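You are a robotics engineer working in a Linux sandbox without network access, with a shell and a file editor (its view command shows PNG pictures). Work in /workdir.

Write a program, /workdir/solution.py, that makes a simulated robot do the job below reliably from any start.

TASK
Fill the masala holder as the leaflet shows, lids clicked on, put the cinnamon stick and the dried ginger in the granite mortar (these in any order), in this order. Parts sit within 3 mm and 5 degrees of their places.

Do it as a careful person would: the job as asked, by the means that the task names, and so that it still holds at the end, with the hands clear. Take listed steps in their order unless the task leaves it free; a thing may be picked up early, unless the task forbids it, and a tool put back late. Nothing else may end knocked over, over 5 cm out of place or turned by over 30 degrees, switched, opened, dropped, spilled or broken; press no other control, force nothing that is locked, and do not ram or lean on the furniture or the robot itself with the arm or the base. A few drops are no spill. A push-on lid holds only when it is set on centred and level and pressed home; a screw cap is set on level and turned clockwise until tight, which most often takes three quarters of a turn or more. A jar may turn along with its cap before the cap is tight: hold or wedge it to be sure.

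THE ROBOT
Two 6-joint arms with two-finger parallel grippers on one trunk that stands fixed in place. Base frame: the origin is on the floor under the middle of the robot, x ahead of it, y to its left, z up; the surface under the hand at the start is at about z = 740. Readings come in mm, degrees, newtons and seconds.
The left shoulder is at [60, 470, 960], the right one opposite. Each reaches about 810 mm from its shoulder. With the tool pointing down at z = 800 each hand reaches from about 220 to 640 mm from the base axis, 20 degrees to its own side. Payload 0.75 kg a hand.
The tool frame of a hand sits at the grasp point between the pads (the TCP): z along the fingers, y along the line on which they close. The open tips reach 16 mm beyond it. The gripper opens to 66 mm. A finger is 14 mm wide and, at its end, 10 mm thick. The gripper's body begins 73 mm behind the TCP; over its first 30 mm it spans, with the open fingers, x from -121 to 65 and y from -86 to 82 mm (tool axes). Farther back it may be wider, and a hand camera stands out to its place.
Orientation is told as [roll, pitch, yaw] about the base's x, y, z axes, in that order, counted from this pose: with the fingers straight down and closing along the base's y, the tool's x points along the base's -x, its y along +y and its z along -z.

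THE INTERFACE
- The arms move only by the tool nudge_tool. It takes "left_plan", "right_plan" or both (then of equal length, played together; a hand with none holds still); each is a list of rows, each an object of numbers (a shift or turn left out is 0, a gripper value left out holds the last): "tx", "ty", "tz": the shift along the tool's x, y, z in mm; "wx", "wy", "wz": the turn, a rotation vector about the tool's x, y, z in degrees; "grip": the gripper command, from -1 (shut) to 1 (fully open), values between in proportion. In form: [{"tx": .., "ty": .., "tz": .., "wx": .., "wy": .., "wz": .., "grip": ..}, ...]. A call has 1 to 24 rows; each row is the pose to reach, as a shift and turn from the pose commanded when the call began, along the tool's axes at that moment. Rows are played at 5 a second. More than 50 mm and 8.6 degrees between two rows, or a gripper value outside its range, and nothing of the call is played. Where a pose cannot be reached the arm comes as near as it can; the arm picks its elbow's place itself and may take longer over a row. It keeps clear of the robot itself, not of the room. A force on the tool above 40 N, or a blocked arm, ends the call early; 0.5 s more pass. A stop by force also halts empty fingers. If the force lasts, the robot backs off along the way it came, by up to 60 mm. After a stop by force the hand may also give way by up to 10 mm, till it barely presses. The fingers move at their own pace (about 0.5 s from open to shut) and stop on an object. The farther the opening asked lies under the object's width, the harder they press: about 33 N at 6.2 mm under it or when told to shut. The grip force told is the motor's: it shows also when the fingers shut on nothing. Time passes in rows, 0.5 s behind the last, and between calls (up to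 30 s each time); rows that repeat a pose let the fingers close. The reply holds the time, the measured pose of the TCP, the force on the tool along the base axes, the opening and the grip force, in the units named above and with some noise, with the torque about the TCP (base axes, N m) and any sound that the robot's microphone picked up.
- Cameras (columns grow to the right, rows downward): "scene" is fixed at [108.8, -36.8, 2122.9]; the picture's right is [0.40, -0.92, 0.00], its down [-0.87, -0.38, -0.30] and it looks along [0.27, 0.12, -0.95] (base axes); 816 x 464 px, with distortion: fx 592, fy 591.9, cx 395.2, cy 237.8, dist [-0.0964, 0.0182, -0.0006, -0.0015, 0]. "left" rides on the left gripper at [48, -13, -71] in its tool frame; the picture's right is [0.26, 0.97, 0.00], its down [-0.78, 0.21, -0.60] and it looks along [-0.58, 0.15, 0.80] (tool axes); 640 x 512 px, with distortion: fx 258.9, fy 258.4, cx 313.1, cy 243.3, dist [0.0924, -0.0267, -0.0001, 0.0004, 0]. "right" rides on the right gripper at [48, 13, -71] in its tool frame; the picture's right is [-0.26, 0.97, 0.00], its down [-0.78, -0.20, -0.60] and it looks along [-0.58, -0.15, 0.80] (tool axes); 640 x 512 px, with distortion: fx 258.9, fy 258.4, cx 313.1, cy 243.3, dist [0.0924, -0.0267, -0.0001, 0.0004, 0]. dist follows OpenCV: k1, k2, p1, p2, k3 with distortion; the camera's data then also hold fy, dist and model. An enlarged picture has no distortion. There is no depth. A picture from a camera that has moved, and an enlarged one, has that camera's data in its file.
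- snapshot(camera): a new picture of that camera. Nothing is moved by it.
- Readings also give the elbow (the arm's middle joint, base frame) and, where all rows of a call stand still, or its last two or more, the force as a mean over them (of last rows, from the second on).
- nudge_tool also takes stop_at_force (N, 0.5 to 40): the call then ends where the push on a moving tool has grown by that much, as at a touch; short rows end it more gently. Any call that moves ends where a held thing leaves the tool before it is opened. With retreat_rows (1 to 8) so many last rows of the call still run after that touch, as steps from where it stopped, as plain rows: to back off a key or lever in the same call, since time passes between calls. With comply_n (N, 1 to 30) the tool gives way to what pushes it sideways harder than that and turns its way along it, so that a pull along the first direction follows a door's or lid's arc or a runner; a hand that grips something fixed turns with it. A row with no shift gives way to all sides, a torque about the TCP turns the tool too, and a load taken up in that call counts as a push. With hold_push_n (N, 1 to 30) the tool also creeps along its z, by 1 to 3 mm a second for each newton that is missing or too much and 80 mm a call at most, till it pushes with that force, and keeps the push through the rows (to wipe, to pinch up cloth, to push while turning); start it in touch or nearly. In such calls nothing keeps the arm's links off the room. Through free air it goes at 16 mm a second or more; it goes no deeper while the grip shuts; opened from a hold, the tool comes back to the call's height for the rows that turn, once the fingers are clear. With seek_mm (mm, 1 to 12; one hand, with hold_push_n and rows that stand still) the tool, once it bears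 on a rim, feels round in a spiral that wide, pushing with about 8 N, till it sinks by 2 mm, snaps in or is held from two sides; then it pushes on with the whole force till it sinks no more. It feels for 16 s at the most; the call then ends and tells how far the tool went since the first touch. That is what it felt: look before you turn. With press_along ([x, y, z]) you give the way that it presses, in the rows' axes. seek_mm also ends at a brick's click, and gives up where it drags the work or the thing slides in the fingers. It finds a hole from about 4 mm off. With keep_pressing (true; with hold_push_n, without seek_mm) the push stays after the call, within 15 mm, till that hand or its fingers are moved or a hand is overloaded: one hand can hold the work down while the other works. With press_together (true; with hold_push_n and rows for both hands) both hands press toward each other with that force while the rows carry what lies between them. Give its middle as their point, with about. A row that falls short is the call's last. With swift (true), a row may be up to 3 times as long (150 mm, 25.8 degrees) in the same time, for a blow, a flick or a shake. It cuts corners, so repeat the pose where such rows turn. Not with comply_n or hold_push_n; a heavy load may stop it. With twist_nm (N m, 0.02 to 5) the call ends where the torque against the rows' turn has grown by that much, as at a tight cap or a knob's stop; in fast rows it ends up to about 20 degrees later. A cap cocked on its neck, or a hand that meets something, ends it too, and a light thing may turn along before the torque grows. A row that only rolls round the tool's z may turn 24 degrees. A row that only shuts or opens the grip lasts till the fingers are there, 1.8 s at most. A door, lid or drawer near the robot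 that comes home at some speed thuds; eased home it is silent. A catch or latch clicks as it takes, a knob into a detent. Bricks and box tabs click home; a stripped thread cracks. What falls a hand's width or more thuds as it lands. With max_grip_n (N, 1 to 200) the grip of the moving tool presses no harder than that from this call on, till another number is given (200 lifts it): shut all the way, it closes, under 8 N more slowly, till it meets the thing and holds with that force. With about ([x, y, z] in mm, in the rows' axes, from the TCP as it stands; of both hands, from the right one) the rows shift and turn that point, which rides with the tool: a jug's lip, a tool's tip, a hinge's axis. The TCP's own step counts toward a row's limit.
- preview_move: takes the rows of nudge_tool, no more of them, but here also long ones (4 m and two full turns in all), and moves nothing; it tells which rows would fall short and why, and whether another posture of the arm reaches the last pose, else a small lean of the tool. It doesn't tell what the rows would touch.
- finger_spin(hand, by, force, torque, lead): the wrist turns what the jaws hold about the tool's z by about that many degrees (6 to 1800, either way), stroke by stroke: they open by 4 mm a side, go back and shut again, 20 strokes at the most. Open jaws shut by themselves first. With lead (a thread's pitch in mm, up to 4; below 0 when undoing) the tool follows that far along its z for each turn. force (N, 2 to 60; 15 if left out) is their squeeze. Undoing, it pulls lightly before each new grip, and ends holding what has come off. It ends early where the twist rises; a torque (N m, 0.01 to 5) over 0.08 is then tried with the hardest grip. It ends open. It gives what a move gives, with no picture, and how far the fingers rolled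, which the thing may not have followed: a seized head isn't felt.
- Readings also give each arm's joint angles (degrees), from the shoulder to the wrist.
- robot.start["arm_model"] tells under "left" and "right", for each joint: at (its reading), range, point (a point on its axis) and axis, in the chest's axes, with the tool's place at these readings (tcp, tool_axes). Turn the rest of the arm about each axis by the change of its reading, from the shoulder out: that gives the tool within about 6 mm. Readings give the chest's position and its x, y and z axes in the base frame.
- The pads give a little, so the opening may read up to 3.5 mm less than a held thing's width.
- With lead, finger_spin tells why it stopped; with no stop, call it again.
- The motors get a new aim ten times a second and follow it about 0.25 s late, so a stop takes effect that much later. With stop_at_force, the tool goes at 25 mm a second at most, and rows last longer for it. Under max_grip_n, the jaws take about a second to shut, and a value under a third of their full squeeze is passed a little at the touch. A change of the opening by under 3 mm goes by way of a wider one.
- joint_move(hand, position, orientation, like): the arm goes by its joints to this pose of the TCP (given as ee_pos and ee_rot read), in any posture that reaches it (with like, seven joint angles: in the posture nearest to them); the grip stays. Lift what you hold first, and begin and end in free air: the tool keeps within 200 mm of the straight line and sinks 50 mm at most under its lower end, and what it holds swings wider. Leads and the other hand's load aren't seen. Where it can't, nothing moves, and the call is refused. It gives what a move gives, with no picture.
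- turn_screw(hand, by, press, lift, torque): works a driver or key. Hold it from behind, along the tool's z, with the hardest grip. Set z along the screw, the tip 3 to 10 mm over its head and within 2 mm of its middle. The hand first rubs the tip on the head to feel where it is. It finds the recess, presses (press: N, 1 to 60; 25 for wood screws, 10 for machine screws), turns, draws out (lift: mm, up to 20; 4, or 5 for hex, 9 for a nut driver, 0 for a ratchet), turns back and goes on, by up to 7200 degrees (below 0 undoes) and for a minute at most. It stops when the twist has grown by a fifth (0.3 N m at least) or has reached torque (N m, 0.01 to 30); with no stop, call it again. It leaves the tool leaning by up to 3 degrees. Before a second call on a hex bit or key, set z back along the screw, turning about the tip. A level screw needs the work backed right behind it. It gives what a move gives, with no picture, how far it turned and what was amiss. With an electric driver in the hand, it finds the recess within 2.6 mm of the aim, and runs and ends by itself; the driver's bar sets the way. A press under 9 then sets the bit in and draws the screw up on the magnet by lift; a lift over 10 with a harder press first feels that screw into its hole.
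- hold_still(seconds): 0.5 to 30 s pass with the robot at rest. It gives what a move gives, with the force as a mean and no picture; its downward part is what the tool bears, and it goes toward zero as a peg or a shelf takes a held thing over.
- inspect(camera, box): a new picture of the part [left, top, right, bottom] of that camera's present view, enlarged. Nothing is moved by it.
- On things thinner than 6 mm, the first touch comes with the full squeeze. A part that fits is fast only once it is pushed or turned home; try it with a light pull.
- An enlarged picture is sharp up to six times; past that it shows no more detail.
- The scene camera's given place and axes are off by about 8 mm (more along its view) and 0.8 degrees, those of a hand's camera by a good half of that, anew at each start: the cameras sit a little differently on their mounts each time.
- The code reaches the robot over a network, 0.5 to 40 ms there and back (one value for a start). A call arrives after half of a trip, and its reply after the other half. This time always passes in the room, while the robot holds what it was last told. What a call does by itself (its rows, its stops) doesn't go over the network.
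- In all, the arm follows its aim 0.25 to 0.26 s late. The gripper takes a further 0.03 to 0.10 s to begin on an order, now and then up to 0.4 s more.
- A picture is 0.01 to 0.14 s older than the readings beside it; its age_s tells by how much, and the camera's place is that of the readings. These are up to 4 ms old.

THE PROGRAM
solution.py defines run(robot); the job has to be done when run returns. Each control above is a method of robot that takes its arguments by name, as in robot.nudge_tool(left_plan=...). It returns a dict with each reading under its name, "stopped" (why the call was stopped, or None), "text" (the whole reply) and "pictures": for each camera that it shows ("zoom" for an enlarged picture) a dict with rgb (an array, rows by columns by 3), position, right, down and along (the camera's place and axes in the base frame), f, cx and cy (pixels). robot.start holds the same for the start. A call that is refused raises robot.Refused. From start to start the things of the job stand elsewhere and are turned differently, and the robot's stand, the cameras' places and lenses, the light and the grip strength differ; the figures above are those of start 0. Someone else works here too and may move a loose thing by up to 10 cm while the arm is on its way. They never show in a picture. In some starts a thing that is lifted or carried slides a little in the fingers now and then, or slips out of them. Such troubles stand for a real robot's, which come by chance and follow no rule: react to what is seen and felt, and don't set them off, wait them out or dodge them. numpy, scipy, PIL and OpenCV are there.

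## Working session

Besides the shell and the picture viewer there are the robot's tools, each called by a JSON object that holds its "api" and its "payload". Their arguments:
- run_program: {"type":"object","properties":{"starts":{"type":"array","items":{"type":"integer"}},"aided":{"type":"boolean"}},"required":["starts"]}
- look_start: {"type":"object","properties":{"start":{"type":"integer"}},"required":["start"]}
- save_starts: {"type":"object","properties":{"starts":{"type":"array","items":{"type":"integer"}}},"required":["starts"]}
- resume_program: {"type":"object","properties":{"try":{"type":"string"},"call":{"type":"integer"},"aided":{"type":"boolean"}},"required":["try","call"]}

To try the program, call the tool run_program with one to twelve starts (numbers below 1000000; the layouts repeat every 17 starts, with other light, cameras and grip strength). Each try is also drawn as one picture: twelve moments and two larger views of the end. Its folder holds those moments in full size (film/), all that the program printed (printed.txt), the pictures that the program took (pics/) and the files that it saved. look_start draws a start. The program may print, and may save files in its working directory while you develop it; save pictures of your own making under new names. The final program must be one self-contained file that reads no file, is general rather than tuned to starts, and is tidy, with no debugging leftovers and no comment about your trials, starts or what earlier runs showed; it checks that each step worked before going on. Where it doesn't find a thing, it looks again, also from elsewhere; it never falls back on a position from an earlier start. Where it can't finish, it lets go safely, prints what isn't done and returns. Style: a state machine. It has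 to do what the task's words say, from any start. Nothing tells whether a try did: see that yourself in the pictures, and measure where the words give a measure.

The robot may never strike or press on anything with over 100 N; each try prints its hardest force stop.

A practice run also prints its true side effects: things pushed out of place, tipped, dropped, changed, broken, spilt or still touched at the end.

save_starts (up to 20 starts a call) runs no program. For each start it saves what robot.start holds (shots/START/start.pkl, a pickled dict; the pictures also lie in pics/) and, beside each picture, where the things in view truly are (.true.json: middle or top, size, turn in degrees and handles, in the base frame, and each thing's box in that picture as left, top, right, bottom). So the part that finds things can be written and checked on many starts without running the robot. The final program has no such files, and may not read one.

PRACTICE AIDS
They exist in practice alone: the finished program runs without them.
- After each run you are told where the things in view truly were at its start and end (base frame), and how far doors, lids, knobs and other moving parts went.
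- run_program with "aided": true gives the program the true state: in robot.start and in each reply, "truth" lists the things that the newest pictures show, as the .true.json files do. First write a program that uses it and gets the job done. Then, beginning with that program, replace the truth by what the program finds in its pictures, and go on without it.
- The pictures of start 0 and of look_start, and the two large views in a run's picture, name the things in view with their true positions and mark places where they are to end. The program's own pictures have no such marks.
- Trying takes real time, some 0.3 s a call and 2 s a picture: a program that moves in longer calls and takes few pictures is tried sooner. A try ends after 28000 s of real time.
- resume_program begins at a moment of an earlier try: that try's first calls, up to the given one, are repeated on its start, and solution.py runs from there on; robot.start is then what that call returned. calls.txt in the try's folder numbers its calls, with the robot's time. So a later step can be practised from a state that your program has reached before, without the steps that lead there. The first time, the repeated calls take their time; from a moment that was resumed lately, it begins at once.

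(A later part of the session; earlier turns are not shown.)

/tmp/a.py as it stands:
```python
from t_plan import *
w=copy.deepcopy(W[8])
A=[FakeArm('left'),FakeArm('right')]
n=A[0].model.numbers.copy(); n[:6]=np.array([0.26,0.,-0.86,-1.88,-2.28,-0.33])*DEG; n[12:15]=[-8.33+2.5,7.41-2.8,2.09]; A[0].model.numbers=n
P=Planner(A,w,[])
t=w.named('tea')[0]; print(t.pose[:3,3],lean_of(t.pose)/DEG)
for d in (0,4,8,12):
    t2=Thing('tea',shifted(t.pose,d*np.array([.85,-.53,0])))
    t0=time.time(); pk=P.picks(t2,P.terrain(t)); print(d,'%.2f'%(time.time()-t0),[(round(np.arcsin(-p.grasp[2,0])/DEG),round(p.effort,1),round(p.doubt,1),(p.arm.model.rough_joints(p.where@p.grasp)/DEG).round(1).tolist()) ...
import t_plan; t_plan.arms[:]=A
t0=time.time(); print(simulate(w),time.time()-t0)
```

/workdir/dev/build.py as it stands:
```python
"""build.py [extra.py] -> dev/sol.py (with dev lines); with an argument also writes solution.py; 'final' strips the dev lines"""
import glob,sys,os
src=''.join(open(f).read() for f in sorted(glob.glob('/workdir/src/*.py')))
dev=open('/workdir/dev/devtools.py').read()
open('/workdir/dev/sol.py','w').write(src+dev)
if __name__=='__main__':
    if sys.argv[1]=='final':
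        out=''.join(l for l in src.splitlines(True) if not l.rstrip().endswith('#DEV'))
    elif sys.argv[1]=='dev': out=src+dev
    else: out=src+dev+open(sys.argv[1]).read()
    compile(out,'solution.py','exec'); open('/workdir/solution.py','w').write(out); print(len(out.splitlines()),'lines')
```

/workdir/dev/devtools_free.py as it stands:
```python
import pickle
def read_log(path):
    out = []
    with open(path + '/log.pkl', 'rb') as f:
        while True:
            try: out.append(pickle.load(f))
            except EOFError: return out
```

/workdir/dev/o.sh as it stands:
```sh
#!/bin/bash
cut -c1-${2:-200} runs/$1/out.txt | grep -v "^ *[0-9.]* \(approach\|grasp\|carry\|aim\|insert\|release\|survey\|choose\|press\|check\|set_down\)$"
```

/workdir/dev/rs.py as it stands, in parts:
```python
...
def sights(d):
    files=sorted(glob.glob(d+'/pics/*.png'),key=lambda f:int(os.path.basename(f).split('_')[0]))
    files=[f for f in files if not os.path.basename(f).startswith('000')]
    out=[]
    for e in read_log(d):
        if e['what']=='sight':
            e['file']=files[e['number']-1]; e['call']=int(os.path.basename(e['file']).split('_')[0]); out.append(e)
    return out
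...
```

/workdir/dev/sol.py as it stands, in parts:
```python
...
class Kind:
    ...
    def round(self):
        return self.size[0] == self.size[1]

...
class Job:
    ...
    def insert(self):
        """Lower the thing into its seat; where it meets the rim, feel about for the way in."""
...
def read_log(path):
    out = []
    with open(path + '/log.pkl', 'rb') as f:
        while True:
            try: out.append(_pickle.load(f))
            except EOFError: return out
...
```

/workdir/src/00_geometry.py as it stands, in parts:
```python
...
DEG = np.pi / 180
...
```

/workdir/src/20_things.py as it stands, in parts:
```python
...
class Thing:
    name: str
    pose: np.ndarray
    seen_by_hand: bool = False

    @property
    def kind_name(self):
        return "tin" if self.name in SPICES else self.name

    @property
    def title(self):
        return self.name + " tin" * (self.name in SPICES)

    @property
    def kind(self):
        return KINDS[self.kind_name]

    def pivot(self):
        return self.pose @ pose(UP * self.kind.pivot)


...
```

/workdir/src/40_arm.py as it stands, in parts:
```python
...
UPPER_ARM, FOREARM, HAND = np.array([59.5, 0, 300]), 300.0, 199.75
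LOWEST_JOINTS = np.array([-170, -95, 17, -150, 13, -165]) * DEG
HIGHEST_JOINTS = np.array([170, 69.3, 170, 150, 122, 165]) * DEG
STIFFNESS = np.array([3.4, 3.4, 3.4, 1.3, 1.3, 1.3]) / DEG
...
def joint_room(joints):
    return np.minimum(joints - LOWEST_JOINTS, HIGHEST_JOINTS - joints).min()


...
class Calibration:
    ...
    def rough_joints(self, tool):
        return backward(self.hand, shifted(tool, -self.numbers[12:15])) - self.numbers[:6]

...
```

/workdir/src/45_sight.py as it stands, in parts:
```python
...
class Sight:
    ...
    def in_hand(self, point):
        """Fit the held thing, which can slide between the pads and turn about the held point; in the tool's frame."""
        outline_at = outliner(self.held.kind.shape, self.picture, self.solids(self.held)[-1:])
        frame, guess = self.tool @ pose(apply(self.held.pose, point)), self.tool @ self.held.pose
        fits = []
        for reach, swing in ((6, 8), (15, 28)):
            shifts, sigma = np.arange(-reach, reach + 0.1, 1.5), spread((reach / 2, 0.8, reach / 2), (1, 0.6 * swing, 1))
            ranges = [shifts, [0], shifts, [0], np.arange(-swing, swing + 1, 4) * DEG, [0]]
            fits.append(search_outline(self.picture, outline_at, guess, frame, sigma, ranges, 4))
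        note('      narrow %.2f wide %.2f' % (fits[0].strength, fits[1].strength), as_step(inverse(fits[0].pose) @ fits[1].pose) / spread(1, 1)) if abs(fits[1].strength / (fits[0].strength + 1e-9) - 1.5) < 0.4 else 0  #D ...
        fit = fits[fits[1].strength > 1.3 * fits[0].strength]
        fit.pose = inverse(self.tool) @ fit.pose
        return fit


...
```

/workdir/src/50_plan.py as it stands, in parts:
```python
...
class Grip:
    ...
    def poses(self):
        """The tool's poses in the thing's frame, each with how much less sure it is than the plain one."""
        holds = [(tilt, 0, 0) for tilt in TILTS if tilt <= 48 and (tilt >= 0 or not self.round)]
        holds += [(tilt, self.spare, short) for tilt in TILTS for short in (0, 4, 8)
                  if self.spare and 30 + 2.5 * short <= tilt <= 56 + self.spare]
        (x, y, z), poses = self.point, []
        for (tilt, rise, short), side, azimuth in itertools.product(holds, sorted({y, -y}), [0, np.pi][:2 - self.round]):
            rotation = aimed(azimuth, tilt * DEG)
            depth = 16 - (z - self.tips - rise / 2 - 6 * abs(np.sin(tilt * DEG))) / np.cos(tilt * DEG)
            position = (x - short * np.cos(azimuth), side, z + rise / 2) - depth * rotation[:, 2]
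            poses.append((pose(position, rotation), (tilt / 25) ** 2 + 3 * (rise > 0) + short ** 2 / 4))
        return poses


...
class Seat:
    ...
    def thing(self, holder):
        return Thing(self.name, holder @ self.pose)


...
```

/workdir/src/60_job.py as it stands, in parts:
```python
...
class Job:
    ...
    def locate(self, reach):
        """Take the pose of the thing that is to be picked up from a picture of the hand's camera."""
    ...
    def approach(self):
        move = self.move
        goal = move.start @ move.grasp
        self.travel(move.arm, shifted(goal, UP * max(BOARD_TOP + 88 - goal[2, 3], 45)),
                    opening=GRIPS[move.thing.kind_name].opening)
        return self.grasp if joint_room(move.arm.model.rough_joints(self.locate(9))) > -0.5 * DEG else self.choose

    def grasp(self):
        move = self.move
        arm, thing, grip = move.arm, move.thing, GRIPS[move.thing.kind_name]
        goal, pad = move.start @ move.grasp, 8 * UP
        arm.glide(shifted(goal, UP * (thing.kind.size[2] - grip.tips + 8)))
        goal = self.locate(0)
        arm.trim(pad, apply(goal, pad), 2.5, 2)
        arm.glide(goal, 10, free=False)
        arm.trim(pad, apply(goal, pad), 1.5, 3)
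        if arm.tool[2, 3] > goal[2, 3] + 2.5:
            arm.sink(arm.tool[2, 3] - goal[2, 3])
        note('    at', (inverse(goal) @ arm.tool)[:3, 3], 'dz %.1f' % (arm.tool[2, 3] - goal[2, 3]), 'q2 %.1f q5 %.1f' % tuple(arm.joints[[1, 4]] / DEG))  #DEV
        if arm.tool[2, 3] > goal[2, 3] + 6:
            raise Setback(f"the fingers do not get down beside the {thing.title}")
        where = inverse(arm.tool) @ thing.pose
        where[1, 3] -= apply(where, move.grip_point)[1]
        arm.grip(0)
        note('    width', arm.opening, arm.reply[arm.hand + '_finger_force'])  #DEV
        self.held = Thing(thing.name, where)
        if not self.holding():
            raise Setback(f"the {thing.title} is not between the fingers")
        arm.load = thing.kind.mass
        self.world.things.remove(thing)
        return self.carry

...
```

```bash
cd /workdir; python - <<'E'
p='src/50_plan.py'; s=open(p).read()
s=s.replace("for short in (0, 4, 8)\n","for short in (0, 4, 8, 12)\n")
s=s.replace("position = (x - short * np.cos(azimuth), side, z + rise / 2) - depth * rotation[:, 2]","position = (x - short * np.cos(azimuth), side, z + rise * (0.5 + short / 25)) - depth * rotation[:, 2]")
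s=s.replace("short ** 2 / 4))","short ** 2 / 5))")
open(p,'w').write(s)
p='src/40_arm.py'; s=open(p).read()
s=s.replace("[-170, -95, 17, -150, 13, -165]","[-170, -95, 17, -150, 12, -165]").replace("[170, 69.3, 170","[170, 69.7, 170")
open(p,'w').write(s)
p='src/60_job.py'; s=open(p).read()
old=s[s.index("        return self.grasp if joint_room("):s.index("    def grasp(self)")]
new='''        room, first_look = joint_room(move.arm.model.rough_joints(self.locate(9))), not move.thing.measured
        move.thing.measured = True
        return self.choose if room < -0.3 * DEG or first_look and move.effort > 25 else self.grasp

'''
s=s.replace(old,new); open(p,'w').write(s)
p='src/20_things.py'; s=open(p).read()
s=s.replace("    seen_by_hand: bool = False\n","    seen_by_hand: bool = False\n    measured: bool = False\n"); open(p,'w').write(s)
p='src/45_sight.py'; s=open(p).read()
s=s.replace("fit = fits[fits[1].strength > 1.3 * fits[0].strength]","fit = fits[fits[1].strength > 1.3 * fits[0].strength and fits[1].count > max(fits[0].count, 25) and fits[1].support > 0.55]"); open(p,'w').write(s)
E
./py /tmp/a.py; python dev/build.py dev
```

```text
[689.51  74.26 743.76] 10.855518098856896
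0 0.15 [(66, np.float64(8.4), 13.2, [-32.1, 69.2, 43.3, 1.8, 13.6, -6.5]), (64, np.float64(11.0), 12.8, [-32.0, 69.7, 41.1, 0.6, 17.3, -5.3])]
4 0.13 [(66, np.float64(7.2), 22.8, [-32.1, 68.9, 43.2, 1.8, 14.0, -6.4]), (64, np.float64(9.4), 22.4, [-32.0, 69.4, 41.0, 0.6, 17.7, -5.3])]
8 0.12 [(66, np.float64(6.3), 38.8, [-32.1, 68.7, 43.1, 1.8, 14.3, -6.4]), (64, np.float64(8.2), 38.4, [-32.0, 69.2, 40.9, 0.7, 18.1, -5.3])]
12 0.12 []
['>tea L66/30', 'car L39/6', 'clo L24/3', '>pep L0/5', 'pep R24/2', 'tea R8/1', 'lid L35/4', 'lid L24/3', '>lid L8/6', 'lid R16/2', '>lid L8/6', 'lid R8/2', 'mor R16/1', 'pes R0/5', 'sco R0/5', 'gin R16/7', 'cin L8/3'] 61.86348795890808
2062 lines
```

{"api": "run_program", "payload": {"starts": [8,3,10,1,11,13]}}

```text
start 8: the program ran to its end; ended at 782 s after 603 calls; force stops 0; side effects: none; picture: runs/016_start8/film.png
truly, at the start (base frame, mm): teak masala holder middle [507.0, -44.0, 756.0], turned -90.0 degrees; clove tin middle [318.0, 127.0, 772.0], turned 178.0 degrees; cardamom tin middle [538.0, 458.0, 766.0], turned -74.0 degrees; pepper tin middle [436.0, 388.0, 770.0], turned 169.0 degrees; tea leaf tin middle [694.0, 76.0, 769.0], turned -119.0 degrees; granite mortar middle [475.0, -339.0, 773.0], turned -160.0 degrees; granite pestle middle [581.0, -324.0, 760.0], turned -90.0 degrees; wooden scoop middle [355.0, -227.0, 755.0], turned 113.0 degrees; steel tin lid middle [513.0, 289.0, 753.0], turned -9.0 degrees; steel tin lid middle [489.0, 189.0, 753.0], turned 137.0 degrees; steel tin lid middle [655.0, 331.0, 753.0], turned 54.0 degrees; steel tin lid middle [662.0, 190.0, 753.0], turned -102.0 degrees; cinnamon stick middle [377.0, 191.0, 754.0], turned -138.0 degrees; dried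 ginger middle [364.0, -66.0, 754.0], turned 20.0 degrees; cream work board middle [492.0, -44.0, 745.0], turned -90.0 degrees
truly, at the end (base frame, mm): teak masala holder middle [505.0, -45.0, 756.0], turned -90.0 degrees; clove tin middle [569.0, 76.0, 780.0], turned -128.0 degrees; cardamom tin middle [571.0, -4.0, 780.0], turned -28.0 degrees; pepper tin middle [571.0, -84.0, 780.0], turned 90.0 degrees; tea leaf tin middle [570.0, -166.0, 780.0], turned 145.0 degrees; granite mortar middle [459.0, 39.0, 781.0], turned -97.0 degrees; granite pestle middle [482.0, -120.0, 768.0], turned -89.0 degrees; wooden scoop middle [430.0, -122.0, 763.0], turned -90.0 degrees; steel tin lid middle [571.0, -84.0, 803.0], turned -39.0 degrees; steel tin lid middle [570.0, -166.0, 803.0], turned 123.0 degrees; steel tin lid middle [569.0, 76.0, 803.0], turned 19.0 degrees; steel tin lid middle [571.0, -4.0, 803.0], turned -121.0 degrees; cinnamon stick middle [468.0, 36.0, 790.0], turned 134.0 degrees; dried ginger middle [458.0, 39.0, 779.0], turned 53.0 degrees
Setback: the lid is not where it was

start 3: the program ran to its end; ended at 685 s after 504 calls; force stops 0; side effects: none; picture: runs/016_start3/film.png
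truly, at the start (base frame, mm): teak masala holder middle [497.0, 18.0, 756.0], turned -90.0 degrees; clove tin middle [371.0, 235.0, 772.0], turned 60.0 degrees; cardamom tin middle [333.0, 70.0, 772.0], turned 66.0 degrees; pepper tin middle [360.0, 386.0, 772.0], turned -15.0 degrees; tea leaf tin middle [355.0, 155.0, 772.0], turned -95.0 degrees; granite mortar middle [477.0, -334.0, 773.0], turned -130.0 degrees; granite pestle middle [570.0, -262.0, 760.0], turned -90.0 degrees; wooden scoop middle [328.0, -285.0, 755.0], turned -68.0 degrees; steel tin lid middle [724.0, 267.0, 747.0], turned -129.0 degrees; steel tin lid middle [519.0, 447.0, 752.0], turned -17.0 degrees; steel tin lid middle [682.0, 92.0, 751.0], turned 22.0 degrees; steel tin lid middle [562.0, 257.0, 753.0], turned 125.0 degrees; cinnamon stick middle [382.0, 312.0, 754.0], turned -164.0 degrees; dried ginger middle [306.0, 272.0, 754.0], turned -140.0 degrees; cream work board middle [482.0, 18.0, 745.0], turned -90.0 degrees
truly, at the end (base frame, mm): teak masala holder middle [531.0, -3.0, 756.0], turned -87.0 degrees; clove tin middle [590.0, 120.0, 780.0], turned 103.0 degrees; cardamom tin middle [596.0, 39.0, 780.0], turned 125.0 degrees; pepper tin middle [634.0, -75.0, 788.0], turned -170.0 degrees; tea leaf tin middle [603.0, -121.0, 780.0], turned -114.0 degrees; granite mortar middle [477.0, -334.0, 773.0], turned -130.0 degrees; granite pestle middle [570.0, -262.0, 760.0], turned -90.0 degrees; wooden scoop middle [328.0, -285.0, 755.0], turned -68.0 degrees; steel tin lid middle [724.0, 267.0, 747.0], turned -129.0 degrees; steel tin lid middle [519.0, 447.0, 752.0], turned -17.0 degrees; steel tin lid middle [501.0, 366.0, 753.0], turned 92.0 degrees; steel tin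 lid middle [568.0, 252.0, 753.0], turned 127.0 degrees; cinnamon stick middle [382.0, 312.0, 754.0], turned -164.0 degrees; dried ginger middle [306.0, 272.0, 754.0], turned -140.0 degrees
Setback: stopped in row 15 (left hand): the held thing left the tool; the commanded pose is now the measured one
Setback: the holder is not where it was
Setback: no way is seen to get the pepper tin in its well
Setback: no way is seen to get the pepper tin in its well
Setback: no way is seen to get the pepper tin in its well
Setback: no way is seen to get the pepper tin in its well
Setback: no way is seen to get the pepper tin in its well
Setback: no way is seen to get the pepper tin in its well
Setback: no way is seen to get the pepper tin in its well
Setback: no way is seen to get the pepper tin in its well
Not done: pepper tin in its well
Not done: lid on the clove tin
Not done: lid on the cardamom tin
Not done: lid on the pepper tin
Not done: lid on the tea tin
Not done: mortar in its recess
Not done: pestle in its slot
Not done: scoop in its slot
Not done: cinnamon in the mortar
Not done: ginger in the mortar

start 10: the program ran to its end; ended at 853 s after 814 calls; force stops 2, the hardest at 40 N; side effects: none; picture: runs/016_start10/film.png
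truly, at the start (base frame, mm): teak masala holder middle [553.0, -13.0, 756.0], turned -5.0 degrees; clove tin middle [562.0, 154.0, 772.0], turned 42.0 degrees; cardamom tin middle [658.0, 170.0, 772.0], turned -115.0 degrees; pepper tin middle [468.0, 263.0, 772.0], turned -168.0 degrees; tea leaf tin middle [716.0, 350.0, 766.0], turned 150.0 degrees; granite mortar middle [335.0, -270.0, 773.0], turned 170.0 degrees; granite pestle middle [570.0, -262.0, 760.0], turned -90.0 degrees; wooden scoop middle [454.0, -343.0, 755.0], turned 96.0 degrees; steel tin lid middle [335.0, 240.0, 753.0], turned 82.0 degrees; steel tin lid middle [397.0, 335.0, 753.0], turned -11.0 degrees; steel tin lid middle [643.0, 259.0, 753.0], turned -6.0 degrees; steel tin lid middle [460.0, 419.0, 753.0], turned 50.0 degrees; cinnamon stick middle [348.0, 172.0, 754.0], turned -79.0 degrees; dried ginger middle [516.0, -167.0, 754.0], turned 157.0 degrees; cream work board middle [482.0, 18.0, 745.0], turned -90.0 degrees
truly, at the end (base frame, mm): teak masala holder middle [517.0, -27.0, 756.0], turned 3.0 degrees; clove tin middle [393.0, 35.0, 780.0], turned 31.0 degrees; cardamom tin middle [473.0, 38.0, 780.0], turned -136.0 degrees; pepper tin middle [553.0, 42.0, 780.0], turned -143.0 degrees; tea leaf tin middle [633.0, 45.0, 780.0], turned 153.0 degrees; granite mortar middle [434.0, -76.0, 781.0], turned -178.0 degrees; granite pestle middle [591.0, -44.0, 768.0], turned 3.0 degrees; wooden scoop middle [597.0, -97.0, 763.0], turned 3.0 degrees; steel tin lid middle [393.0, 35.0, 803.0], turned 88.0 degrees; steel tin lid middle [473.0, 38.0, 803.0], turned -24.0 degrees; steel tin lid middle [633.0, 45.0, 803.0], turned 7.0 degrees; steel tin lid middle [553.0, 42.0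, 803.0], turned 95.0 degrees; cinnamon stick middle [435.0, -75.0, 779.0], turned -61.0 degrees; dried ginger middle [437.0, -77.0, 795.0], turned -141.0 degrees
Setback: stopped in row 1 (left hand): the force on the tool passed its limit at 40 N (the readings are from after the stop); the commanded pose is now the measured one
Setback: stopped in row 1 (left hand): the force on the tool passed its limit at 40 N (the readings are from after the stop); the commanded pose is now the measured one
Setback: no way is seen to get the mortar in its recess
Setback: no way is seen to get the mortar in its recess

start 1: the program ran to its end; ended at 802 s after 592 calls; force stops 0; side effects: none; picture: runs/016_start1/film.png
truly, at the start (base frame, mm): teak masala holder middle [497.0, -32.0, 756.0], turned -90.0 degrees; clove tin middle [356.0, 126.0, 772.0], turned 179.0 degrees; cardamom tin middle [346.0, 354.0, 772.0], turned -101.0 degrees; pepper tin middle [449.0, 235.0, 772.0], turned -141.0 degrees; tea leaf tin middle [645.0, 370.0, 772.0], turned -52.0 degrees; granite mortar middle [458.0, -310.0, 773.0], turned -16.0 degrees; granite pestle middle [570.0, -312.0, 760.0], turned -90.0 degrees; wooden scoop middle [325.0, -292.0, 755.0], turned 118.0 degrees; steel tin lid middle [539.0, 358.0, 753.0], turned 80.0 degrees; steel tin lid middle [721.0, 291.0, 747.0], turned -3.0 degrees; steel tin lid middle [685.0, 120.0, 751.0], turned -29.0 degrees; steel tin lid middle [455.0, 375.0, 753.0], turned -97.0 degrees; cinnamon stick middle [309.0, 268.0, 754.0], turned -96.0 degrees; dried ginger middle [322.0, -185.0, 754.0], turned -2.0 degrees; cream work board middle [482.0, -32.0, 745.0], turned -90.0 degrees
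truly, at the end (base frame, mm): teak masala holder middle [497.0, -31.0, 756.0], turned -90.0 degrees; clove tin middle [562.0, 89.0, 780.0], turned 162.0 degrees; cardamom tin middle [562.0, 10.0, 780.0], turned -22.0 degrees; pepper tin middle [562.0, -71.0, 780.0], turned 140.0 degrees; tea leaf tin middle [562.0, -152.0, 780.0], turned -124.0 degrees; granite mortar middle [451.0, 52.0, 781.0], turned -13.0 degrees; granite pestle middle [477.0, -107.0, 768.0], turned -90.0 degrees; wooden scoop middle [423.0, -105.0, 763.0], turned -89.0 degrees; steel tin lid middle [562.0, 89.0, 803.0], turned 62.0 degrees; steel tin lid middle [562.0, -152.0, 803.0], turned -74.0 degrees; steel tin lid middle [562.0, 10.0, 803.0], turned -70.0 degrees; steel tin lid middle [562.0, -71.0, 803.0], turned -134.0 degrees; cinnamon stick middle [460.0, 62.0, 783.0], turned -38.0 degrees; dried ginger middle [450.0, 48.0, 779.0], turned 132.0 degrees

start 11: the program ran to its end; ended at 1533 s after 1518 calls; force stops 0; side effects: none; picture: runs/016_start11/film.png
truly, at the start (base frame, mm): teak masala holder middle [494.0, 2.0, 756.0], turned -91.0 degrees; clove tin middle [423.0, 272.0, 772.0], turned 155.0 degrees; cardamom tin middle [346.0, 218.0, 772.0], turned -18.0 degrees; pepper tin middle [523.0, 234.0, 772.0], turned 180.0 degrees; tea leaf tin middle [657.0, 154.0, 772.0], turned -131.0 degrees; granite mortar middle [323.0, -263.0, 773.0], turned -9.0 degrees; granite pestle middle [561.0, -280.0, 760.0], turned -91.0 degrees; wooden scoop middle [614.0, -290.0, 755.0], turned -93.0 degrees; steel tin lid middle [562.0, 425.0, 753.0], turned 153.0 degrees; steel tin lid middle [418.0, 429.0, 753.0], turned -7.0 degrees; steel tin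 lid middle [597.0, 249.0, 753.0], turned 94.0 degrees; steel tin lid middle [650.0, 57.0, 753.0], turned -175.0 degrees; cinnamon stick middle [312.0, 0.0, 754.0], turned -141.0 degrees; dried ginger middle [637.0, -80.0, 754.0], turned 21.0 degrees; cream work board middle [479.0, 2.0, 745.0], turned -91.0 degrees
truly, at the end (base frame, mm): teak masala holder middle [514.0, 31.0, 756.0], turned -88.0 degrees; clove tin middle [575.0, 154.0, 780.0], turned 151.0 degrees; cardamom tin middle [578.0, 75.0, 780.0], turned -77.0 degrees; pepper tin middle [582.0, -6.0, 780.0], turned 86.0 degrees; tea leaf tin middle [586.0, -86.0, 780.0], turned -75.0 degrees; granite mortar middle [464.0, 116.0, 781.0], turned -78.0 degrees; granite pestle middle [496.0, -44.0, 768.0], turned -87.0 degrees; wooden scoop middle [444.0, -45.0, 763.0], turned -88.0 degrees; steel tin lid middle [586.0, -86.0, 803.0], turned 78.0 degrees; steel tin lid middle [575.0, 154.0, 803.0], turned -97.0 degrees; steel tin lid middle [578.0, 75.0, 803.0], turned 89.0 degrees; steel tin lid middle [582.0, -6.0, 803.0], turned -163.0 degrees; cinnamon stick middle [463.0, 114.0, 779.0], turned -42.0 degrees; dried ginger middle [463.0, 115.0, 795.0], turned 139.0 degrees
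Setback: the cardamom tin is not where it was
Setback: the pestle does not go in
Setback: the pestle does not go in
Setback: the pestle does not go in
Setback: the pestle does not go in
Setback: no way is seen to get the pestle in its slot
Setback: the scoop does not go in
Setback: no way is seen to get the cinnamon in the mortar
Setback: no way is seen to get the cinnamon in the mortar
Setback: no way is seen to get the cinnamon in the mortar
Setback: no way is seen to get the cinnamon in the mortar
Setback: no way is seen to get the cinnamon in the mortar
Setback: no way is seen to get the cinnamon in the mortar
Setback: no way is seen to get the cinnamon in the mortar
Setback: no way is seen to get the cinnamon in the mortar
Not done: cinnamon in the mortar

start 13: the program ran to its end; ended at 818 s after 746 calls; force stops 1, the hardest at 40 N; side effects: none; picture: runs/016_start13/film.png
truly, at the start (base frame, mm): teak masala holder middle [509.0, 77.0, 756.0], turned -96.0 degrees; clove tin middle [410.0, 407.0, 772.0], turned -20.0 degrees; cardamom tin middle [614.0, 387.0, 772.0], turned -79.0 degrees; pepper tin middle [307.0, 424.0, 772.0], turned -133.0 degrees; tea leaf tin middle [696.0, 117.0, 766.0], turned 90.0 degrees; granite mortar middle [461.0, -234.0, 773.0], turned 116.0 degrees; granite pestle middle [570.0, -212.0, 760.0], turned -90.0 degrees; wooden scoop middle [363.0, -210.0, 755.0], turned 90.0 degrees; steel tin lid middle [544.0, 490.0, 753.0], turned 46.0 degrees; steel tin lid middle [684.0, 249.0, 751.0], turned 48.0 degrees; steel tin lid middle [541.0, 329.0, 753.0], turned 168.0 degrees; steel tin lid middle [699.0, 415.0, 747.0], turned -125.0 degrees; cinnamon stick middle [335.0, 64.0, 754.0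], turned 40.0 degrees; dried ginger middle [324.0, 195.0, 754.0], turned 64.0 degrees; cream work board middle [482.0, 68.0, 745.0], turned -90.0 degrees
truly, at the end (base frame, mm): teak masala holder middle [575.0, 340.0, 756.0], turned -125.0 degrees; clove tin middle [698.0, 400.0, 780.0], turned -76.0 degrees; cardamom tin middle [653.0, 334.0, 780.0], turned -134.0 degrees; pepper tin middle [606.0, 269.0, 780.0], turned -104.0 degrees; tea leaf tin middle [561.0, 203.0, 780.0], turned 45.0 degrees; granite mortar middle [586.0, 436.0, 781.0], turned -156.0 degrees; granite pestle middle [513.0, 291.0, 768.0], turned -125.0 degrees; wooden scoop middle [473.0, 321.0, 763.0], turned -125.0 degrees; steel tin lid middle [561.0, 203.0, 803.0], turned -52.0 degrees; steel tin lid middle [698.0, 400.0, 803.0], turned 30.0 degrees; steel tin lid middle [653.0, 334.0, 803.0], turned 121.0 degrees; steel tin lid middle [606.0, 269.0, 803.0], turned 172.0 degrees; cinnamon stick middle [586.0, 439.0, 779.0], turned 173.0 degrees; dried ginger middle [585.0, 421.0, 779.0], turned 171.0 degrees
Setback: the holder is not where it was
Setback: stopped in row 1 (left hand): the force on the tool passed its limit at 40 N (the readings are from after the stop); the commanded pose is now the measured one
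```

```bash
cd /workdir; dev/o.sh 016_start13 170 | awk '/ holder \[/ && /^ +[0-9]+ holder/ {print substr($0,1,44); next} {print}' | grep -v "found\|width [0-9.]* [0-9]" | head -120
```

```text
   0.0 wake
    14 holder [503.61  79.45] -96.0 mor(457,
  13.1 calibrate
    left 7 worst 2.4 offsets [ 0.22 -0.2   0.03  0.27 -0.97  2.03] base [-8.73 -0.94  3.83] mount [ 5.33  0.3  -1.99]
    right 7 worst 3.4 offsets [ 1.43 -0.1  -0.28 -1.27  2.81  0.32] base [13.75 -1.96  2.31] mount [ 5.37  5.92 -2.97]
    42 holder [503.61  79.45] -96.0 mor(456,
    tea left to tea tin in its well tilt 48 effort 9.4
    at [-0.94  0.31  0.75] dz 0.2 q2 65.4 q5 21.2
    in hand [ 0.62 -0.22  0.56 -0.53  0.23 -0.  ] support 0.72 122 width 43.1
    holder [-1.01 -1.71 -1.64 -0.07  0.03  0.18] support 0.96 50
    trimmed [-0.3  0.3 14.4] 0.2 [1.9, -1.5, 0.9] []
    entered [-0.7 -0.3 11.7] 0.1 [-5.1, 4.6, 6.4] []
    feel [0. 0.] [ 0.4 -1.1 11.5] 0.7 [0.9, -1.8, 4.7] []
    feel [0. 0.] [ 0.3 -0.9 11.4] 0.9 [-0.1, -0.3, 4.5] []
    feel [0.35 1.25] [-0.2  0.4 11.2] 1.6 [-0.4, -0.5, 6.1] []
    feel [-0.91  0.93] [ 0.3  0.5 11. ] 1.8 [4.2, -6.5, 6.5] []
    feel [-1.26 -0.33] [-0.1  1.  10.6] 1.4 [3.1, -2.6, 8.7] []
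    feel [-0.35 -1.25] [-1.5  0.3 10. ] 0.8 [-0.8, 2.3, 4.8] []
    feel [ 0.91 -0.93] [ 0.  -0.   5.6] 0.3 [0.7, -0.9, -0.1] []
    down [-0.8  0.2 -0.4] 0.2 [-4.4, 4.0, 2.8] []
    check [-0.42  1.67 -1.62] lean 0.6 yaw 50.1 support 0.74 108 holder 1.00 24 []
    61 holder [501.67  81.6 ] -96.3 mor(457,
    pepper left to pepper tin in its well tilt 30 effort 4.7
    at [ 0.4   1.12 -0.52] dz 0.2 q2 18.3 q5 45.2
    in hand [-0.23 -0.38  1.29 -0.22  0.55  0.  ] support 0.69 109 width 43.1
    holder [-0.99 -1.03 -0.71 -0.25  0.06  0.05] support 0.95 136
    trimmed [ 0.5 -0.1 14.4] 0.0 [-0.2, -0.5, 1.2] []
    entered [-0.5 -0.1  4.5] 0.4 [-2.8, 2.3, 1.4] []
    down [-0.5 -0.3 -0.2] 0.4 [-0.7, 1.5, 3.5] []
    check [ 0.01 -0.33 -0.59] lean 1.0 yaw 55.4 support 0.66 112 holder 0.96 132 []
    80 holder [501.6   81.66] -96.3 mor(456,
    cardamom left to cardamom tin in its well tilt 16 effort 1.5
    at [-1.51  0.31 -0.6 ] dz 1.0 q2 44.9 q5 42.8
    in hand [ 0.15 -0.24  0.73 -0.02  0.77  0.  ] support 0.76 118 width 42.9
    holder [-0.56 -1.2  -0.34 -0.31  0.14  0.13] support 0.96 173
    trimmed [ 0.2 -0.3 15.9] 0.3 [1.3, -1.4, 0.6] []
    entered [0.2 0.1 6.4] 0.4 [1.4, -0.4, 1.7] []
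    down [ 0.4  0.  -0.9] 0.4 [-0.7, 0.6, 4.1] []
    check [-2.02  1.   -0.75] lean 1.3 yaw 61.5 support 0.67 113 holder 0.96 182 []
    99 holder [501.61  81.67] -96.3 mor(456,
    clove left to clove tin in its well tilt 8 effort 1.2
    at [-0.42  0.07 -0.38] dz 0.4 q2 20.4 q5 28.6
    in hand [-1.39 -0.24  1.99  0.02  1.    0.  ] support 0.77 127 width 43.0
    holder [-0.02 -0.81 -0.64 -0.03  0.23  0.14] support 1.00 133
    trimmed [-0.2 -0.2 17.5] 0.4 [1.1, -0.5, 1.8] []
    entered [-0.6  0.4  4.6] 0.2 [1.4, -1.0, 1.2] []
    down [-0.6 -0.  -0.9] 0.3 [-6.6, 3.2, 0.4] []
    check [-1.92 -3.32 -1.11] lean 3.7 yaw 58.3 support 0.69 117 holder 0.99 140 []
    118 holder [501.62  81.69] -96.3 mor(457
    lid left to lid on the pepper tin tilt 24 effort 3.2
    at [ 0.23  0.78 -0.62] dz 0.5 q2 57.7 q5 40.5
    in hand [ 1.74 -0.46 -0.43  0.52 -0.16  0.  ] support 0.55 42 width 50.5
    holder [-0.81 -1.07 -0.71 -0.09  0.07  0.08] support 0.95 126
    tin [ 0.46 -0.65 -0.1 ] support 0.69 81
    trimmed [-0.1  0.1 13.5] 0.1 [-5.4, 2.8, 0.3] []
    entered [ 2.1 -0.7  8.4] 0.6 [-0.8, 0.4, 2.3] []
    feel [0. 0.] [-0.4 -0.3  2.1] 0.2 [2.1, -2.7, 0.9] []
    down [-0.1 -0.   0.4] 0.2 [-1.7, 1.1, 3.9] []
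    press [ 0.68 -0.77 -1.16] [1.8, -1.6, 11.7] ['snap']
    check [-0.71 -1.33  0.11] lean 0.7 yaw 55.4 support 0.97 76 holder 0.95 119 ['snap']
    137 holder [501.64  81.68] -96.3 mor(456
    lid left to None tilt 8 effort 6.1
    at [-0.33  0.37 -1.94] dz 1.8 q2 38.8 q5 44.1
    in hand [ 0.8   0.38 -0.81  2.01 -0.53  0.01] support 0.84 65 width 50.3
    down [ 1.67 -1.99  1.28] [-1.2, 1.5, 1.5]
    154 holder [501.64  81.68] -96.3 mor(456
    lid right to lid on the tea tin tilt 16 effort 2.5
    at [-1.87 -0.16 -1.54] dz 2.0 q2 41.7 q5 34.0
    in hand [ 2.38  0.66 -0.09 -1.03 -1.22 -0.03] support 0.90 66 width 50.6
    holder [-2.65 -0.4   1.54 -0.07  0.05  0.23] support 0.97 195
    tin [ 0.61  1.12 -0.08] support 0.82 83
    trimmed [-0.1  0.1 16.4] 0.4 [-5.6, -5.0, -0.7] []
    entered [2.2 0.9 6.2] 0.5 [0.6, 0.6, 2.4] []
    down [ 0.7  0.2 -1.1] 0.2 [-2.0, -2.1, 4.6] []
    press [ 1.1   0.69 -1.97] [2.4, 1.7, 11.4] []
    press [ 1.15  0.2  -2.65] [4.6, 3.7, 12.6] ['snap']
    check [-0.4  -1.09  0.48] lean 0.9 yaw 136.9 support 0.94 73 holder 0.97 240 ['snap']
    173 holder [501.6   81.68] -96.3 mor(456
    lid left to lid on the cardamom tin tilt 16 effort 2.1
    at [-0.37  0.72  0.11] dz 0.0 q2 37.3 q5 30.9
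    in hand [ 0.64 -0.42 -0.41 -0.02 -0.49 -0.  ] support 0.77 59 width 50.3
    holder [-0.3  -1.19 -0.34 -0.08  0.18  0.11] support 0.96 187
    tin [ 0.39  0.75 -0.01] support 0.69 74
    trimmed [-1.5  0.6 12.8] 0.8 [-6.4, 4.1, 0.4] []
    entered [-0.8  0.2  3.9] 0.7 [1.5, -2.4, 1.3] []
    down [ 0.2 -0.4  0.4] 0.2 [-1.5, 1.5, 4.9] []
    press [ 0.49 -0.67 -0.04] [-0.3, -1.5, 11.5] []
    press [ 0.18 -0.67 -1.04] [-4.3, 2.3, 12.1] ['snap']
    check [-1.35 -0.33  0.53] lean 0.8 yaw 61.5 support 0.97 76 holder 0.97 192 ['snap']
    192 holder [501.63  81.67] -96.3 mor(456
    lid left to lid on the clove tin tilt 30 effort 5.6
    at [ 0.73  0.14 -0.08] dz -0.2 q2 67.1 q5 56.5
    in hand [ 2.21 -0.48 -0.47  0.51  0.19 -0.  ] support 0.65 50 width 50.6
    holder [-0.12 -0.67 -0.68 -0.14  0.1   0.14] support 0.99 108
    tin [-0.35  0.69  0.13] support 0.72 93
    trimmed [-0.3 -0.3 13.5] 0.4 [-1.7, 1.1, 0.4] []
    entered [ 1.2 -1.1  4.6] 0.5 [1.1, -1.0, 1.0] []
    down [ 1.2 -1.3  0.9] 0.3 [0.1, 0.2, 4.1] []
    press [ 1.17 -1.08  0.49] [1.0, -1.3, 8.7] []
    press [ 0.85 -0.68 -0.7 ] [2.0, -0.4, 12.3] ['snap']
    check [-1.23 -0.86  0.43] lean 0.4 yaw 68.3 support 0.97 76 holder 0.99 99 ['snap']
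    211 holder [501.63  81.68] -96.3 mor(456
    mortar right to None tilt 0 effort 11.0
    at [-0.77 -0.66 -0.69] dz 0.7 q2 32.7 q5 49.5
    in hand [ 0.45 -0.23 -1.65 -0.49 -0.21 -0.02] support 0.65 63 width 12.0
    down [ 0.86 -1.86  0.11] [-2.7, -3.4, 2.2]
    228 holder [501.63  81.67] -96.3 mor(437
    mortar left to mortar in its recess tilt 48 effort 8.1
    at [-0.8   0.26 -0.23] dz 0.7 q2 65.2 q5 24.6
    in hand [ 2.18  0.03  0.16  1.04 -3.65  0.1 ] support 0.52 44 width 13.7
    holder [-2.42 -0.2  -0.65 -0.09 -0.05 -0.6 ] support 0.08 11
    holder [-24.95  12.51  -0.96  -0.02   0.02   3.99] support 0.09 18
SETBACK Setback('the holder is not where it was')
 518.8 recover
    in hand [-0.2  -0.78  0.22  0.12 -0.5   0.05] support 0.56 47 width 13.6
    down [-1.94  1.76 -3.85] [-5.1, 8.6, -1.1]
    248 holder [566.5  344.13] -125.3 mor(43
    mortar right to None tilt 0 effort 3.7
    at [-1.31 -0.29 -1.23] dz 1.2 q2 36.7 q5 53.0
    in hand [ 0.72 -0.86 -0.61 -0.8   0.22 -0.06] support 0.58 57 width 10.9
```

```bash
cd /workdir; cat > dev/tr.py <<'E'
import sys
from rs import *
d='runs/'+sys.argv[1]; t0,t1=map(float,sys.argv[2:4])
t=0
S=iter(sights(d))
for e in read_log(d):
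    if e['what']=='move':
        t=e['reply']['time_s']; h=e['hand']; r=e['reply']
        if t0<=t<=t1: print('%.1f'%t,h[0],e['rows'],np.round(r[h+'_ee_pos']),'q',(e['joints']/DEG).round(1),'lag',((e['command']-e['joints'])/DEG).round(1),'F',r[h+'_wrist_force'],'w',r[h+'_gripper_width'],r.get('heard') or '',(r['stopped'] or '')[:70])
    elif e['what']=='sight':
        e=next(S)
        if t0<=t<=t1: print('   sight',e['call'])
E
./py dev/tr.py 016_start13 490 535; ls runs/016_start13/film; grep -n "^ *[45][0-9][0-9]\.[0-9] " runs/016_start13/out.txt | sed -n 20,45p | tr '\n' ' '
```

```text
499.3 l 22 [ 404. -169.  840.] q [-59.6  60.9  44.4 -15.8  28.5  18.3] lag [ 0.1 -0.8 -0.  -0.4 -1.   0.3] F [-3.9, 5.9, 0.7] w 25.8  
   sight 471
500.6 l 3 [ 404. -170.  826.] q [-59.7  62.4  44.3 -16.7  27.   19.2] lag [ 0.  -0.5  0.1 -0.5 -0.4  0.3] F [0.5, -1.5, 1.8] w 25.8  
   sight 473
502.1 l 5 [ 403. -169.  797.] q [-59.8  65.2  44.2 -17.4  24.6  20. ] lag [-0.  -0.6 -0.5 -0.9 -0.3  0.9] F [-4.0, 4.9, 2.7] w 25.8  
503.3 l 2 [ 403. -170.  797.] q [-59.8  65.2  44.2 -17.8  24.5  20.2] lag [-0.1 -0.6 -0.5 -0.5 -0.1  0.7] F [-2.3, 5.9, 3.3] w 14.4  
509.0 l 24 [407. -94. 797.] q [-60.9  51.4  71.1  32.8  16.1 -42. ] lag [ 0.5 -7.2  0.2 -0.1  0.3 -0.5] F [5.1, -16.4, -7.3] w 13.7  
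514.3 l 24 [474. 129. 812.] q [ -55.1   44.7   83.2   58.    58.5 -114.2] lag [ 0.7 -2.8 -1.   0.5  0.7  0.9] F [-0.5, -0.9, -7.0] w 13.7  
515.0 l 1 [476. 133. 813.] q [ -54.7   44.6   83.1   57.5   59.  -114.4] lag [ 0.7 -2.8 -1.1  0.6  1.1  0.6] F [-1.1, -3.2, -6.5] w 13.7  
   sight 480
   sight 481
517.0 l 6 [475. 133. 851.] q [ -54.6   40.1   82.7   54.3   61.7 -109.9] lag [-0.  -3.9 -0.6  0.4  0.3  0.7] F [0.2, 0.0, -8.1] w 13.7  
   sight 483
518.8 l 6 [474. 133. 890.] q [ -54.6   36.2   81.3   51.4   64.9 -105.2] lag [ 0.  -3.9 -0.9  0.4  0.4  0.8] F [-0.4, 0.5, -7.0] w 13.7  
519.8 l 2 [472. 133. 888.] q [ -54.6   36.1   81.3   50.7   64.9 -105.5] lag [ 0.1 -2.1 -0.4  0.7 -0.1  0.3] F [-0.2, 1.0, -4.4] w 13.7  
520.9 l 3 [470. 132. 899.] q [ -54.6   35.    80.6   49.3   65.9 -104.1] lag [ 0.1 -3.8 -0.8  0.5  0.3  0.5] F [-0.1, -0.4, -6.7] w 13.7  
526.6 l 24 [ 421. -104.  832.] q [-59.8  50.9  63.8  17.1  23.2 -27.2] lag [ 0.1 -1.1 -1.2  0.2 -0.3  0.6] F [-2.9, 5.0, -4.0] w 13.7  
530.7 l 18 [ 404. -165.  808.] q [-59.4  66.1  37.8 -13.7  34.8  15. ] lag [ 0.  -1.3 -0.7  0.  -1.   0.4] F [-4.9, 4.9, -3.7] w 13.6  
   sight 489
532.4 l 5 [ 404. -171.  798.] q [-59.6  68.6  35.  -13.8  34.4  15.2] lag [-0.1 -1.1 -0.8 -0.1 -0.7  0.5] F [-5.1, 8.6, -1.1] w 13.6  
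533.3 l 2 [ 404. -170.  798.] q [-59.6  68.6  34.9 -13.7  34.7  14.9] lag [ 0.1 -2.2 -0.4 -0.2 -0.3  0.3] F [-2.3, 2.8, -1.4] w 13.6  
534.4 l 2 [ 404. -170.  798.] q [-59.6  68.6  34.9 -13.4  34.7  14.7] lag [ 0.1 -2.2 -0.3 -0.4 -0.4  0.5] F [-0.2, 0.8, -0.1] w 23.5  
00_0s.png
01_28s.png
02_55s.png
03_101s.png
04_149s.png
05_188s.png
06_235s.png
07_305s.png
08_391s.png
09_541s.png
10_676s.png
11_818s.png
220: 473.6 grasp 224: 477.6 carry 225: 479.9 aim 227: 479.9 set_down 229: 481.4 release 230: 485.0 survey 232: 489.4 choose 234: 489.4 approach 236: 499.3 grasp 240: 503.3 carry 241: 515.0 aim 246: 518.8 recover 247: 520.9 carry 248: 530.7 aim 250: 530.7 set_down 252: 532.4 release 253: 536.2 survey 255: 541.2 choose 257: 541.2 approach 259: 550.1 grasp 263: 554.1 carry 264: 557.5 aim 266: 557.5 set_down 268: 559.0 release 269: 562.8 survey 271: 566.8 choose 
```

```bash
cd /workdir; grep -n -B12 -A4 "STOP" runs/016_start13/out.txt | cut -c1-170; echo; grep -n -B9 -A3 "STOP" runs/016_start10/out.txt | cut -c1-170
```

```text
368-    check [-2.46  0.21 -1.61] lean 2.4 yaw -0.2 support 0.87 92 holder 0.84 140 []
369- 726.1 survey
370-      shows lid on the cardamom tin lid 0.00 [-0.2   1.52]
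371-    not shown lid on the cardamom tin True 0
372-    357 holder [566.8 344. ] -125.2 cin(329,66,746/0) gin(318,197,746/0)
373- 732.9 choose
374-    cinnamon left to cinnamon in the mortar tilt 0 effort 2.1
375- 732.9 approach
376-    found [-0.3  -1.14 -0.21] lean 0.0 (0.0) yaw -0.1 support 1.00 64
377- 740.2 grasp
378-    found [-0.03 -0.25  0.51] lean 0.0 (0.0) yaw 0.2 support 1.00 64
379-    at [-0.23 -0.2  -1.31] dz 1.3 q2 42.9 q5 54.8
380:    STOP time_s: 744.2 | left_ee_pos: [335.0, 65.2, 763.4] | left_ee_rot: [-0.4, -0.1, -138.0] | left_wrist_force: [2.0, -2.6, 1.6] | left_mean force: [-1.66, 1.69, 9
381-SETBACK Stopped('stopped in row 1 (left hand): the force on the tool passed its limit at 40 N (the readings are from after the stop); the commanded pose is now the me
382- 744.2 recover
383- 749.0 survey
384-      shows lid on the cardamom tin lid 0.00 [-0.21  1.49]

192- 430.3 survey
193-    207 holder [509.38 -27.07] 3.4 mor(332,-274,746/0) lid(330,236,746/0) pes(567,-272,746/0) sco(452,-347,746/0) cin(344,168,746/0) gin(418,-207,746/0)
194- 435.0 choose
195-    lid left to lid on the clove tin tilt 0 effort 1.4
196- 435.0 approach
197-    found [ 1.47  1.97 -0.39] lean 0.0 (0.0) yaw -0.0 support 0.94 73
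198- 440.2 grasp
199-    found [ 0.11  0.08 -0.49] lean 0.1 (0.0) yaw -0.0 support 0.88 69
200-    at [-0.26  0.29 -1.99] dz 2.0 q2 25.4 q5 35.4
201:    STOP time_s: 444.4 | left_ee_pos: [336.8, 240.8, 762.2] | left_ee_rot: [-0.1, -0.4, -47.4] | left_wrist_force: [0.3, 0.4, -0.1] | left_mean force: [-0.78, 3.51, 1
202-SETBACK Stopped('stopped in row 1 (left hand): the force on the tool passed its limit at 40 N (the readings are from after the stop); the commanded pose is now the me
203- 444.4 recover
204- 449.4 survey
205-    223 holder [509.34 -27.09] 3.4 mor(332,-274,746/0) lid(330,237,746/0) pes(567,-272,746/0) sco(452,-347,746/0) cin(344,168,746/0) gin(418,-207,746/0)
206- 453.3 choose
207-    lid left to lid on the clove tin tilt 0 effort 1.4
208- 453.3 approach
209-    found [1.63 2.11 0.02] lean 0.0 (0.0) yaw -0.0 support 0.90 70
210- 458.8 grasp
211-    found [-0.05 -0.15 -0.86] lean 0.2 (0.0) yaw 0.0 support 0.96 75
212-    at [ 1.19  0.39 -1.75] dz 1.7 q2 25.4 q5 35.2
213:    STOP time_s: 463.7 | left_ee_pos: [337.1, 241.0, 762.2] | left_ee_rot: [0.1, -0.7, -57.0] | left_wrist_force: [1.2, 1.2, 0.9] | left_mean force: [-5.57, 7.38, 23.
214-SETBACK Stopped('stopped in row 1 (left hand): the force on the tool passed its limit at 40 N (the readings are from after the stop); the commanded pose is now the me
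215- 463.7 recover
216- 468.6 survey
```

```bash
cd /workdir; ./py dev/tr.py 016_start10 440 447;  ./py dev/tr.py 016_start10 458 464; ./py dev/tr.py 016_start10 478 486; ./py dev/tr.py 016_start13 740 745; python - <<'E'
import sys; sys.path.insert(0,'dev')
from devtools_free import read_log
for e in read_log('runs/016_start10'):
    if e['what']=='move' and e['reply']['stopped']: print(e['reply']['text'][:900]); break
E
```

```text
440.2 l 16 [334. 237. 833.] q [-40.3  15.1 117.1  -0.3  47.5   7.2] lag [ 0.4  0.  -0.1  0.  -0.1  0.4] F [0.7, -0.9, 1.5] w 65.9  
   sight 417
442.1 l 6 [336. 241. 784.] q [-39.6  22.1 118.6  -0.2  38.9   7.8] lag [ 0.1 -0.   0.   0.1 -0.1  0.1] F [0.1, -0.3, 1.3] w 65.9  
   sight 419
443.7 l 5 [336. 240. 762.] q [-39.6  25.4 118.8  -0.3  35.4   7.9] lag [-0.3  0.2  0.1  0.1 -0.4 -0. ] F [-0.4, 4.3, 8.5] w 65.9  
444.4 l 2 [337. 241. 762.] q [-39.5  25.4 118.8  -0.3  35.4   8.1] lag [-0.4  0.2  0.1  0.1 -0.5 -0.2] F [0.3, 0.4, -0.1] w 54.6  stopped in row 1 (left hand): the force on the tool passed its limit a
445.3 l 2 [337. 240. 762.] q [-39.6  25.4 118.8  -0.1  35.2   7.9] lag [ 0.1 -1.1 -0.3 -0.1  0.2  0.1] F [1.3, -0.9, -1.6] w 54.6  
446.5 l 2 [338. 240. 762.] q [-39.5  25.4 118.8  -0.2  35.    7.9] lag [ 0.  -1.1 -0.3 -0.1  0.3  0.2] F [1.6, -0.6, -2.4] w 65.7  
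458.8 l 16 [335. 238. 833.] q [-40.1  15.2 116.8  -0.2  47.8  17.1] lag [ 0.3 -0.   0.1 -0.1 -0.3  0.4] F [0.6, -1.0, 2.2] w 65.7  
   sight 443
460.6 l 6 [337. 241. 784.] q [-39.5  22.2 118.3  -0.2  39.4  17.7] lag [ 0.2 -0.2  0.3  0.  -0.5  0.2] F [1.3, -0.3, 1.8] w 65.7  
   sight 445
462.2 l 5 [335. 243. 762.] q [-39.5  25.4 118.8  -0.2  36.   17.9] lag [-0.2  0.2  0.1 -0.1 -1.1  0.2] F [-3.3, 3.7, 12.0] w 65.8  
462.9 l 1 [336. 242. 762.] q [-39.5  25.4 119.1  -0.2  35.2  16.6] lag [-0.2  0.3 -0.1 -0.4 -1.   1.4] F [-5.5, 7.1, 22.2] w 65.4  
463.7 l 2 [337. 241. 762.] q [-39.5  25.3 119.   -0.2  35.   17.7] lag [-0.3  0.3 -0.  -0.4 -0.7  0.4] F [1.2, 1.2, 0.9] w 56.7  stopped in row 1 (left hand): the force on the tool passed its limit a
478.3 l 16 [335. 238. 833.] q [-40.1  15.3 116.8  -0.3  47.8  17.7] lag [ 0.2 -0.   0.1  0.  -0.3 -0.1] F [0.8, -0.5, 1.0] w 65.8  
   sight 469
480.1 l 6 [336. 241. 783.] q [-39.7  22.2 118.5  -0.2  39.2  18. ] lag [ 0.2 -0.1  0.1  0.1 -0.3 -0.1] F [1.7, -0.3, 1.6] w 65.8  
   sight 471
481.4 l 4 [336. 241. 762.] q [-39.6  25.4 118.8  -0.4  35.8  18.2] lag [-0.1  0.2  0.1  0.1 -0.8 -0.3] F [-2.4, 2.1, 10.5] w 65.7  
483.1 l 2 [337. 242. 762.] q [-39.4  25.5 118.8  -0.2  35.5  18. ] lag [-0.2  0.2  0.1 -0.1 -0.5 -0.2] F [1.0, 2.7, 12.4] w 50.8  
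740.2 l 18 [334.  67. 834.] q [-55.7  35.4  81.6  -0.2  63.5  82. ] lag [ 0.2 -0.2 -0.9 -0.2 -0.3  0.4] F [-2.0, 4.0, -0.4] w 31.9  
   sight 708
742.0 l 6 [335.  64. 784.] q [-55.9  40.7  82.7  -0.2  57.   82.2] lag [-0.1 -0.4  0.2 -0.1 -0.1  0.2] F [0.8, -0.7, 0.5] w 31.9  
   sight 710
743.4 l 4 [334.  66. 763.] q [-55.8  42.9  83.   -0.2  54.8  82.3] lag [-0.  -0.2  0.1 -0.  -0.4 -0.2] F [-0.7, 0.9, 8.1] w 31.9  
744.2 l 2 [335.  65. 763.] q [-55.7  42.9  83.   -0.2  54.4  82.4] lag [-0.  -0.2 -0.  -0.1 -0.1 -0.3] F [2.0, -2.6, 1.6] w 20.3  stopped in row 1 (left hand): the force on the tool passed its limit a
time_s: 444.4
left_ee_pos: [336.8, 240.8, 762.2]
left_ee_rot: [-0.1, -0.4, -47.4]
left_wrist_force: [0.3, 0.4, -0.1]
left_mean force: [-0.78, 3.51, 10.62]
left_moment: [-0.06, -0.08, -0.02]
left_gripper_width: 54.6
left_finger_force: 0.0
left_joint angles: [39.6, 25.4, 0.0, 118.8, 0.3, 35.4, -8.1]
left_elbow: [201.7, 354.6, 1205.6]
right_ee_pos: [59.6, -149.3, 1102.2]
right_ee_rot: [0.0, -6.3, 90.1]
right_wrist_force: [-0.6, -0.2, 0.9]
right_mean force: [0.14, -0.2, 0.2]
right_moment: [0.02, -0.05, -0.06]
right_gripper_width: 25.7
right_finger_force: 0.1
right_joint angles: [90.1, -11.1, 0.0, 94.4, 0.0, 90.4, 0.0]
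right_elbow: [60.0, -468.7, 1267.5]
left joints allow a turn about the tool's z of: [160.0, -180.0]
chest position: [-0.0, -0.1, 960.1]
chest axes: [[1.0, 0.0, 0.0], [0.0, 1.0, 0.0], [0.0, 0.0, 1.0]]
stops so far: 1, the hardest at 40 N
stopped in row 1 (left hand): the force o
```

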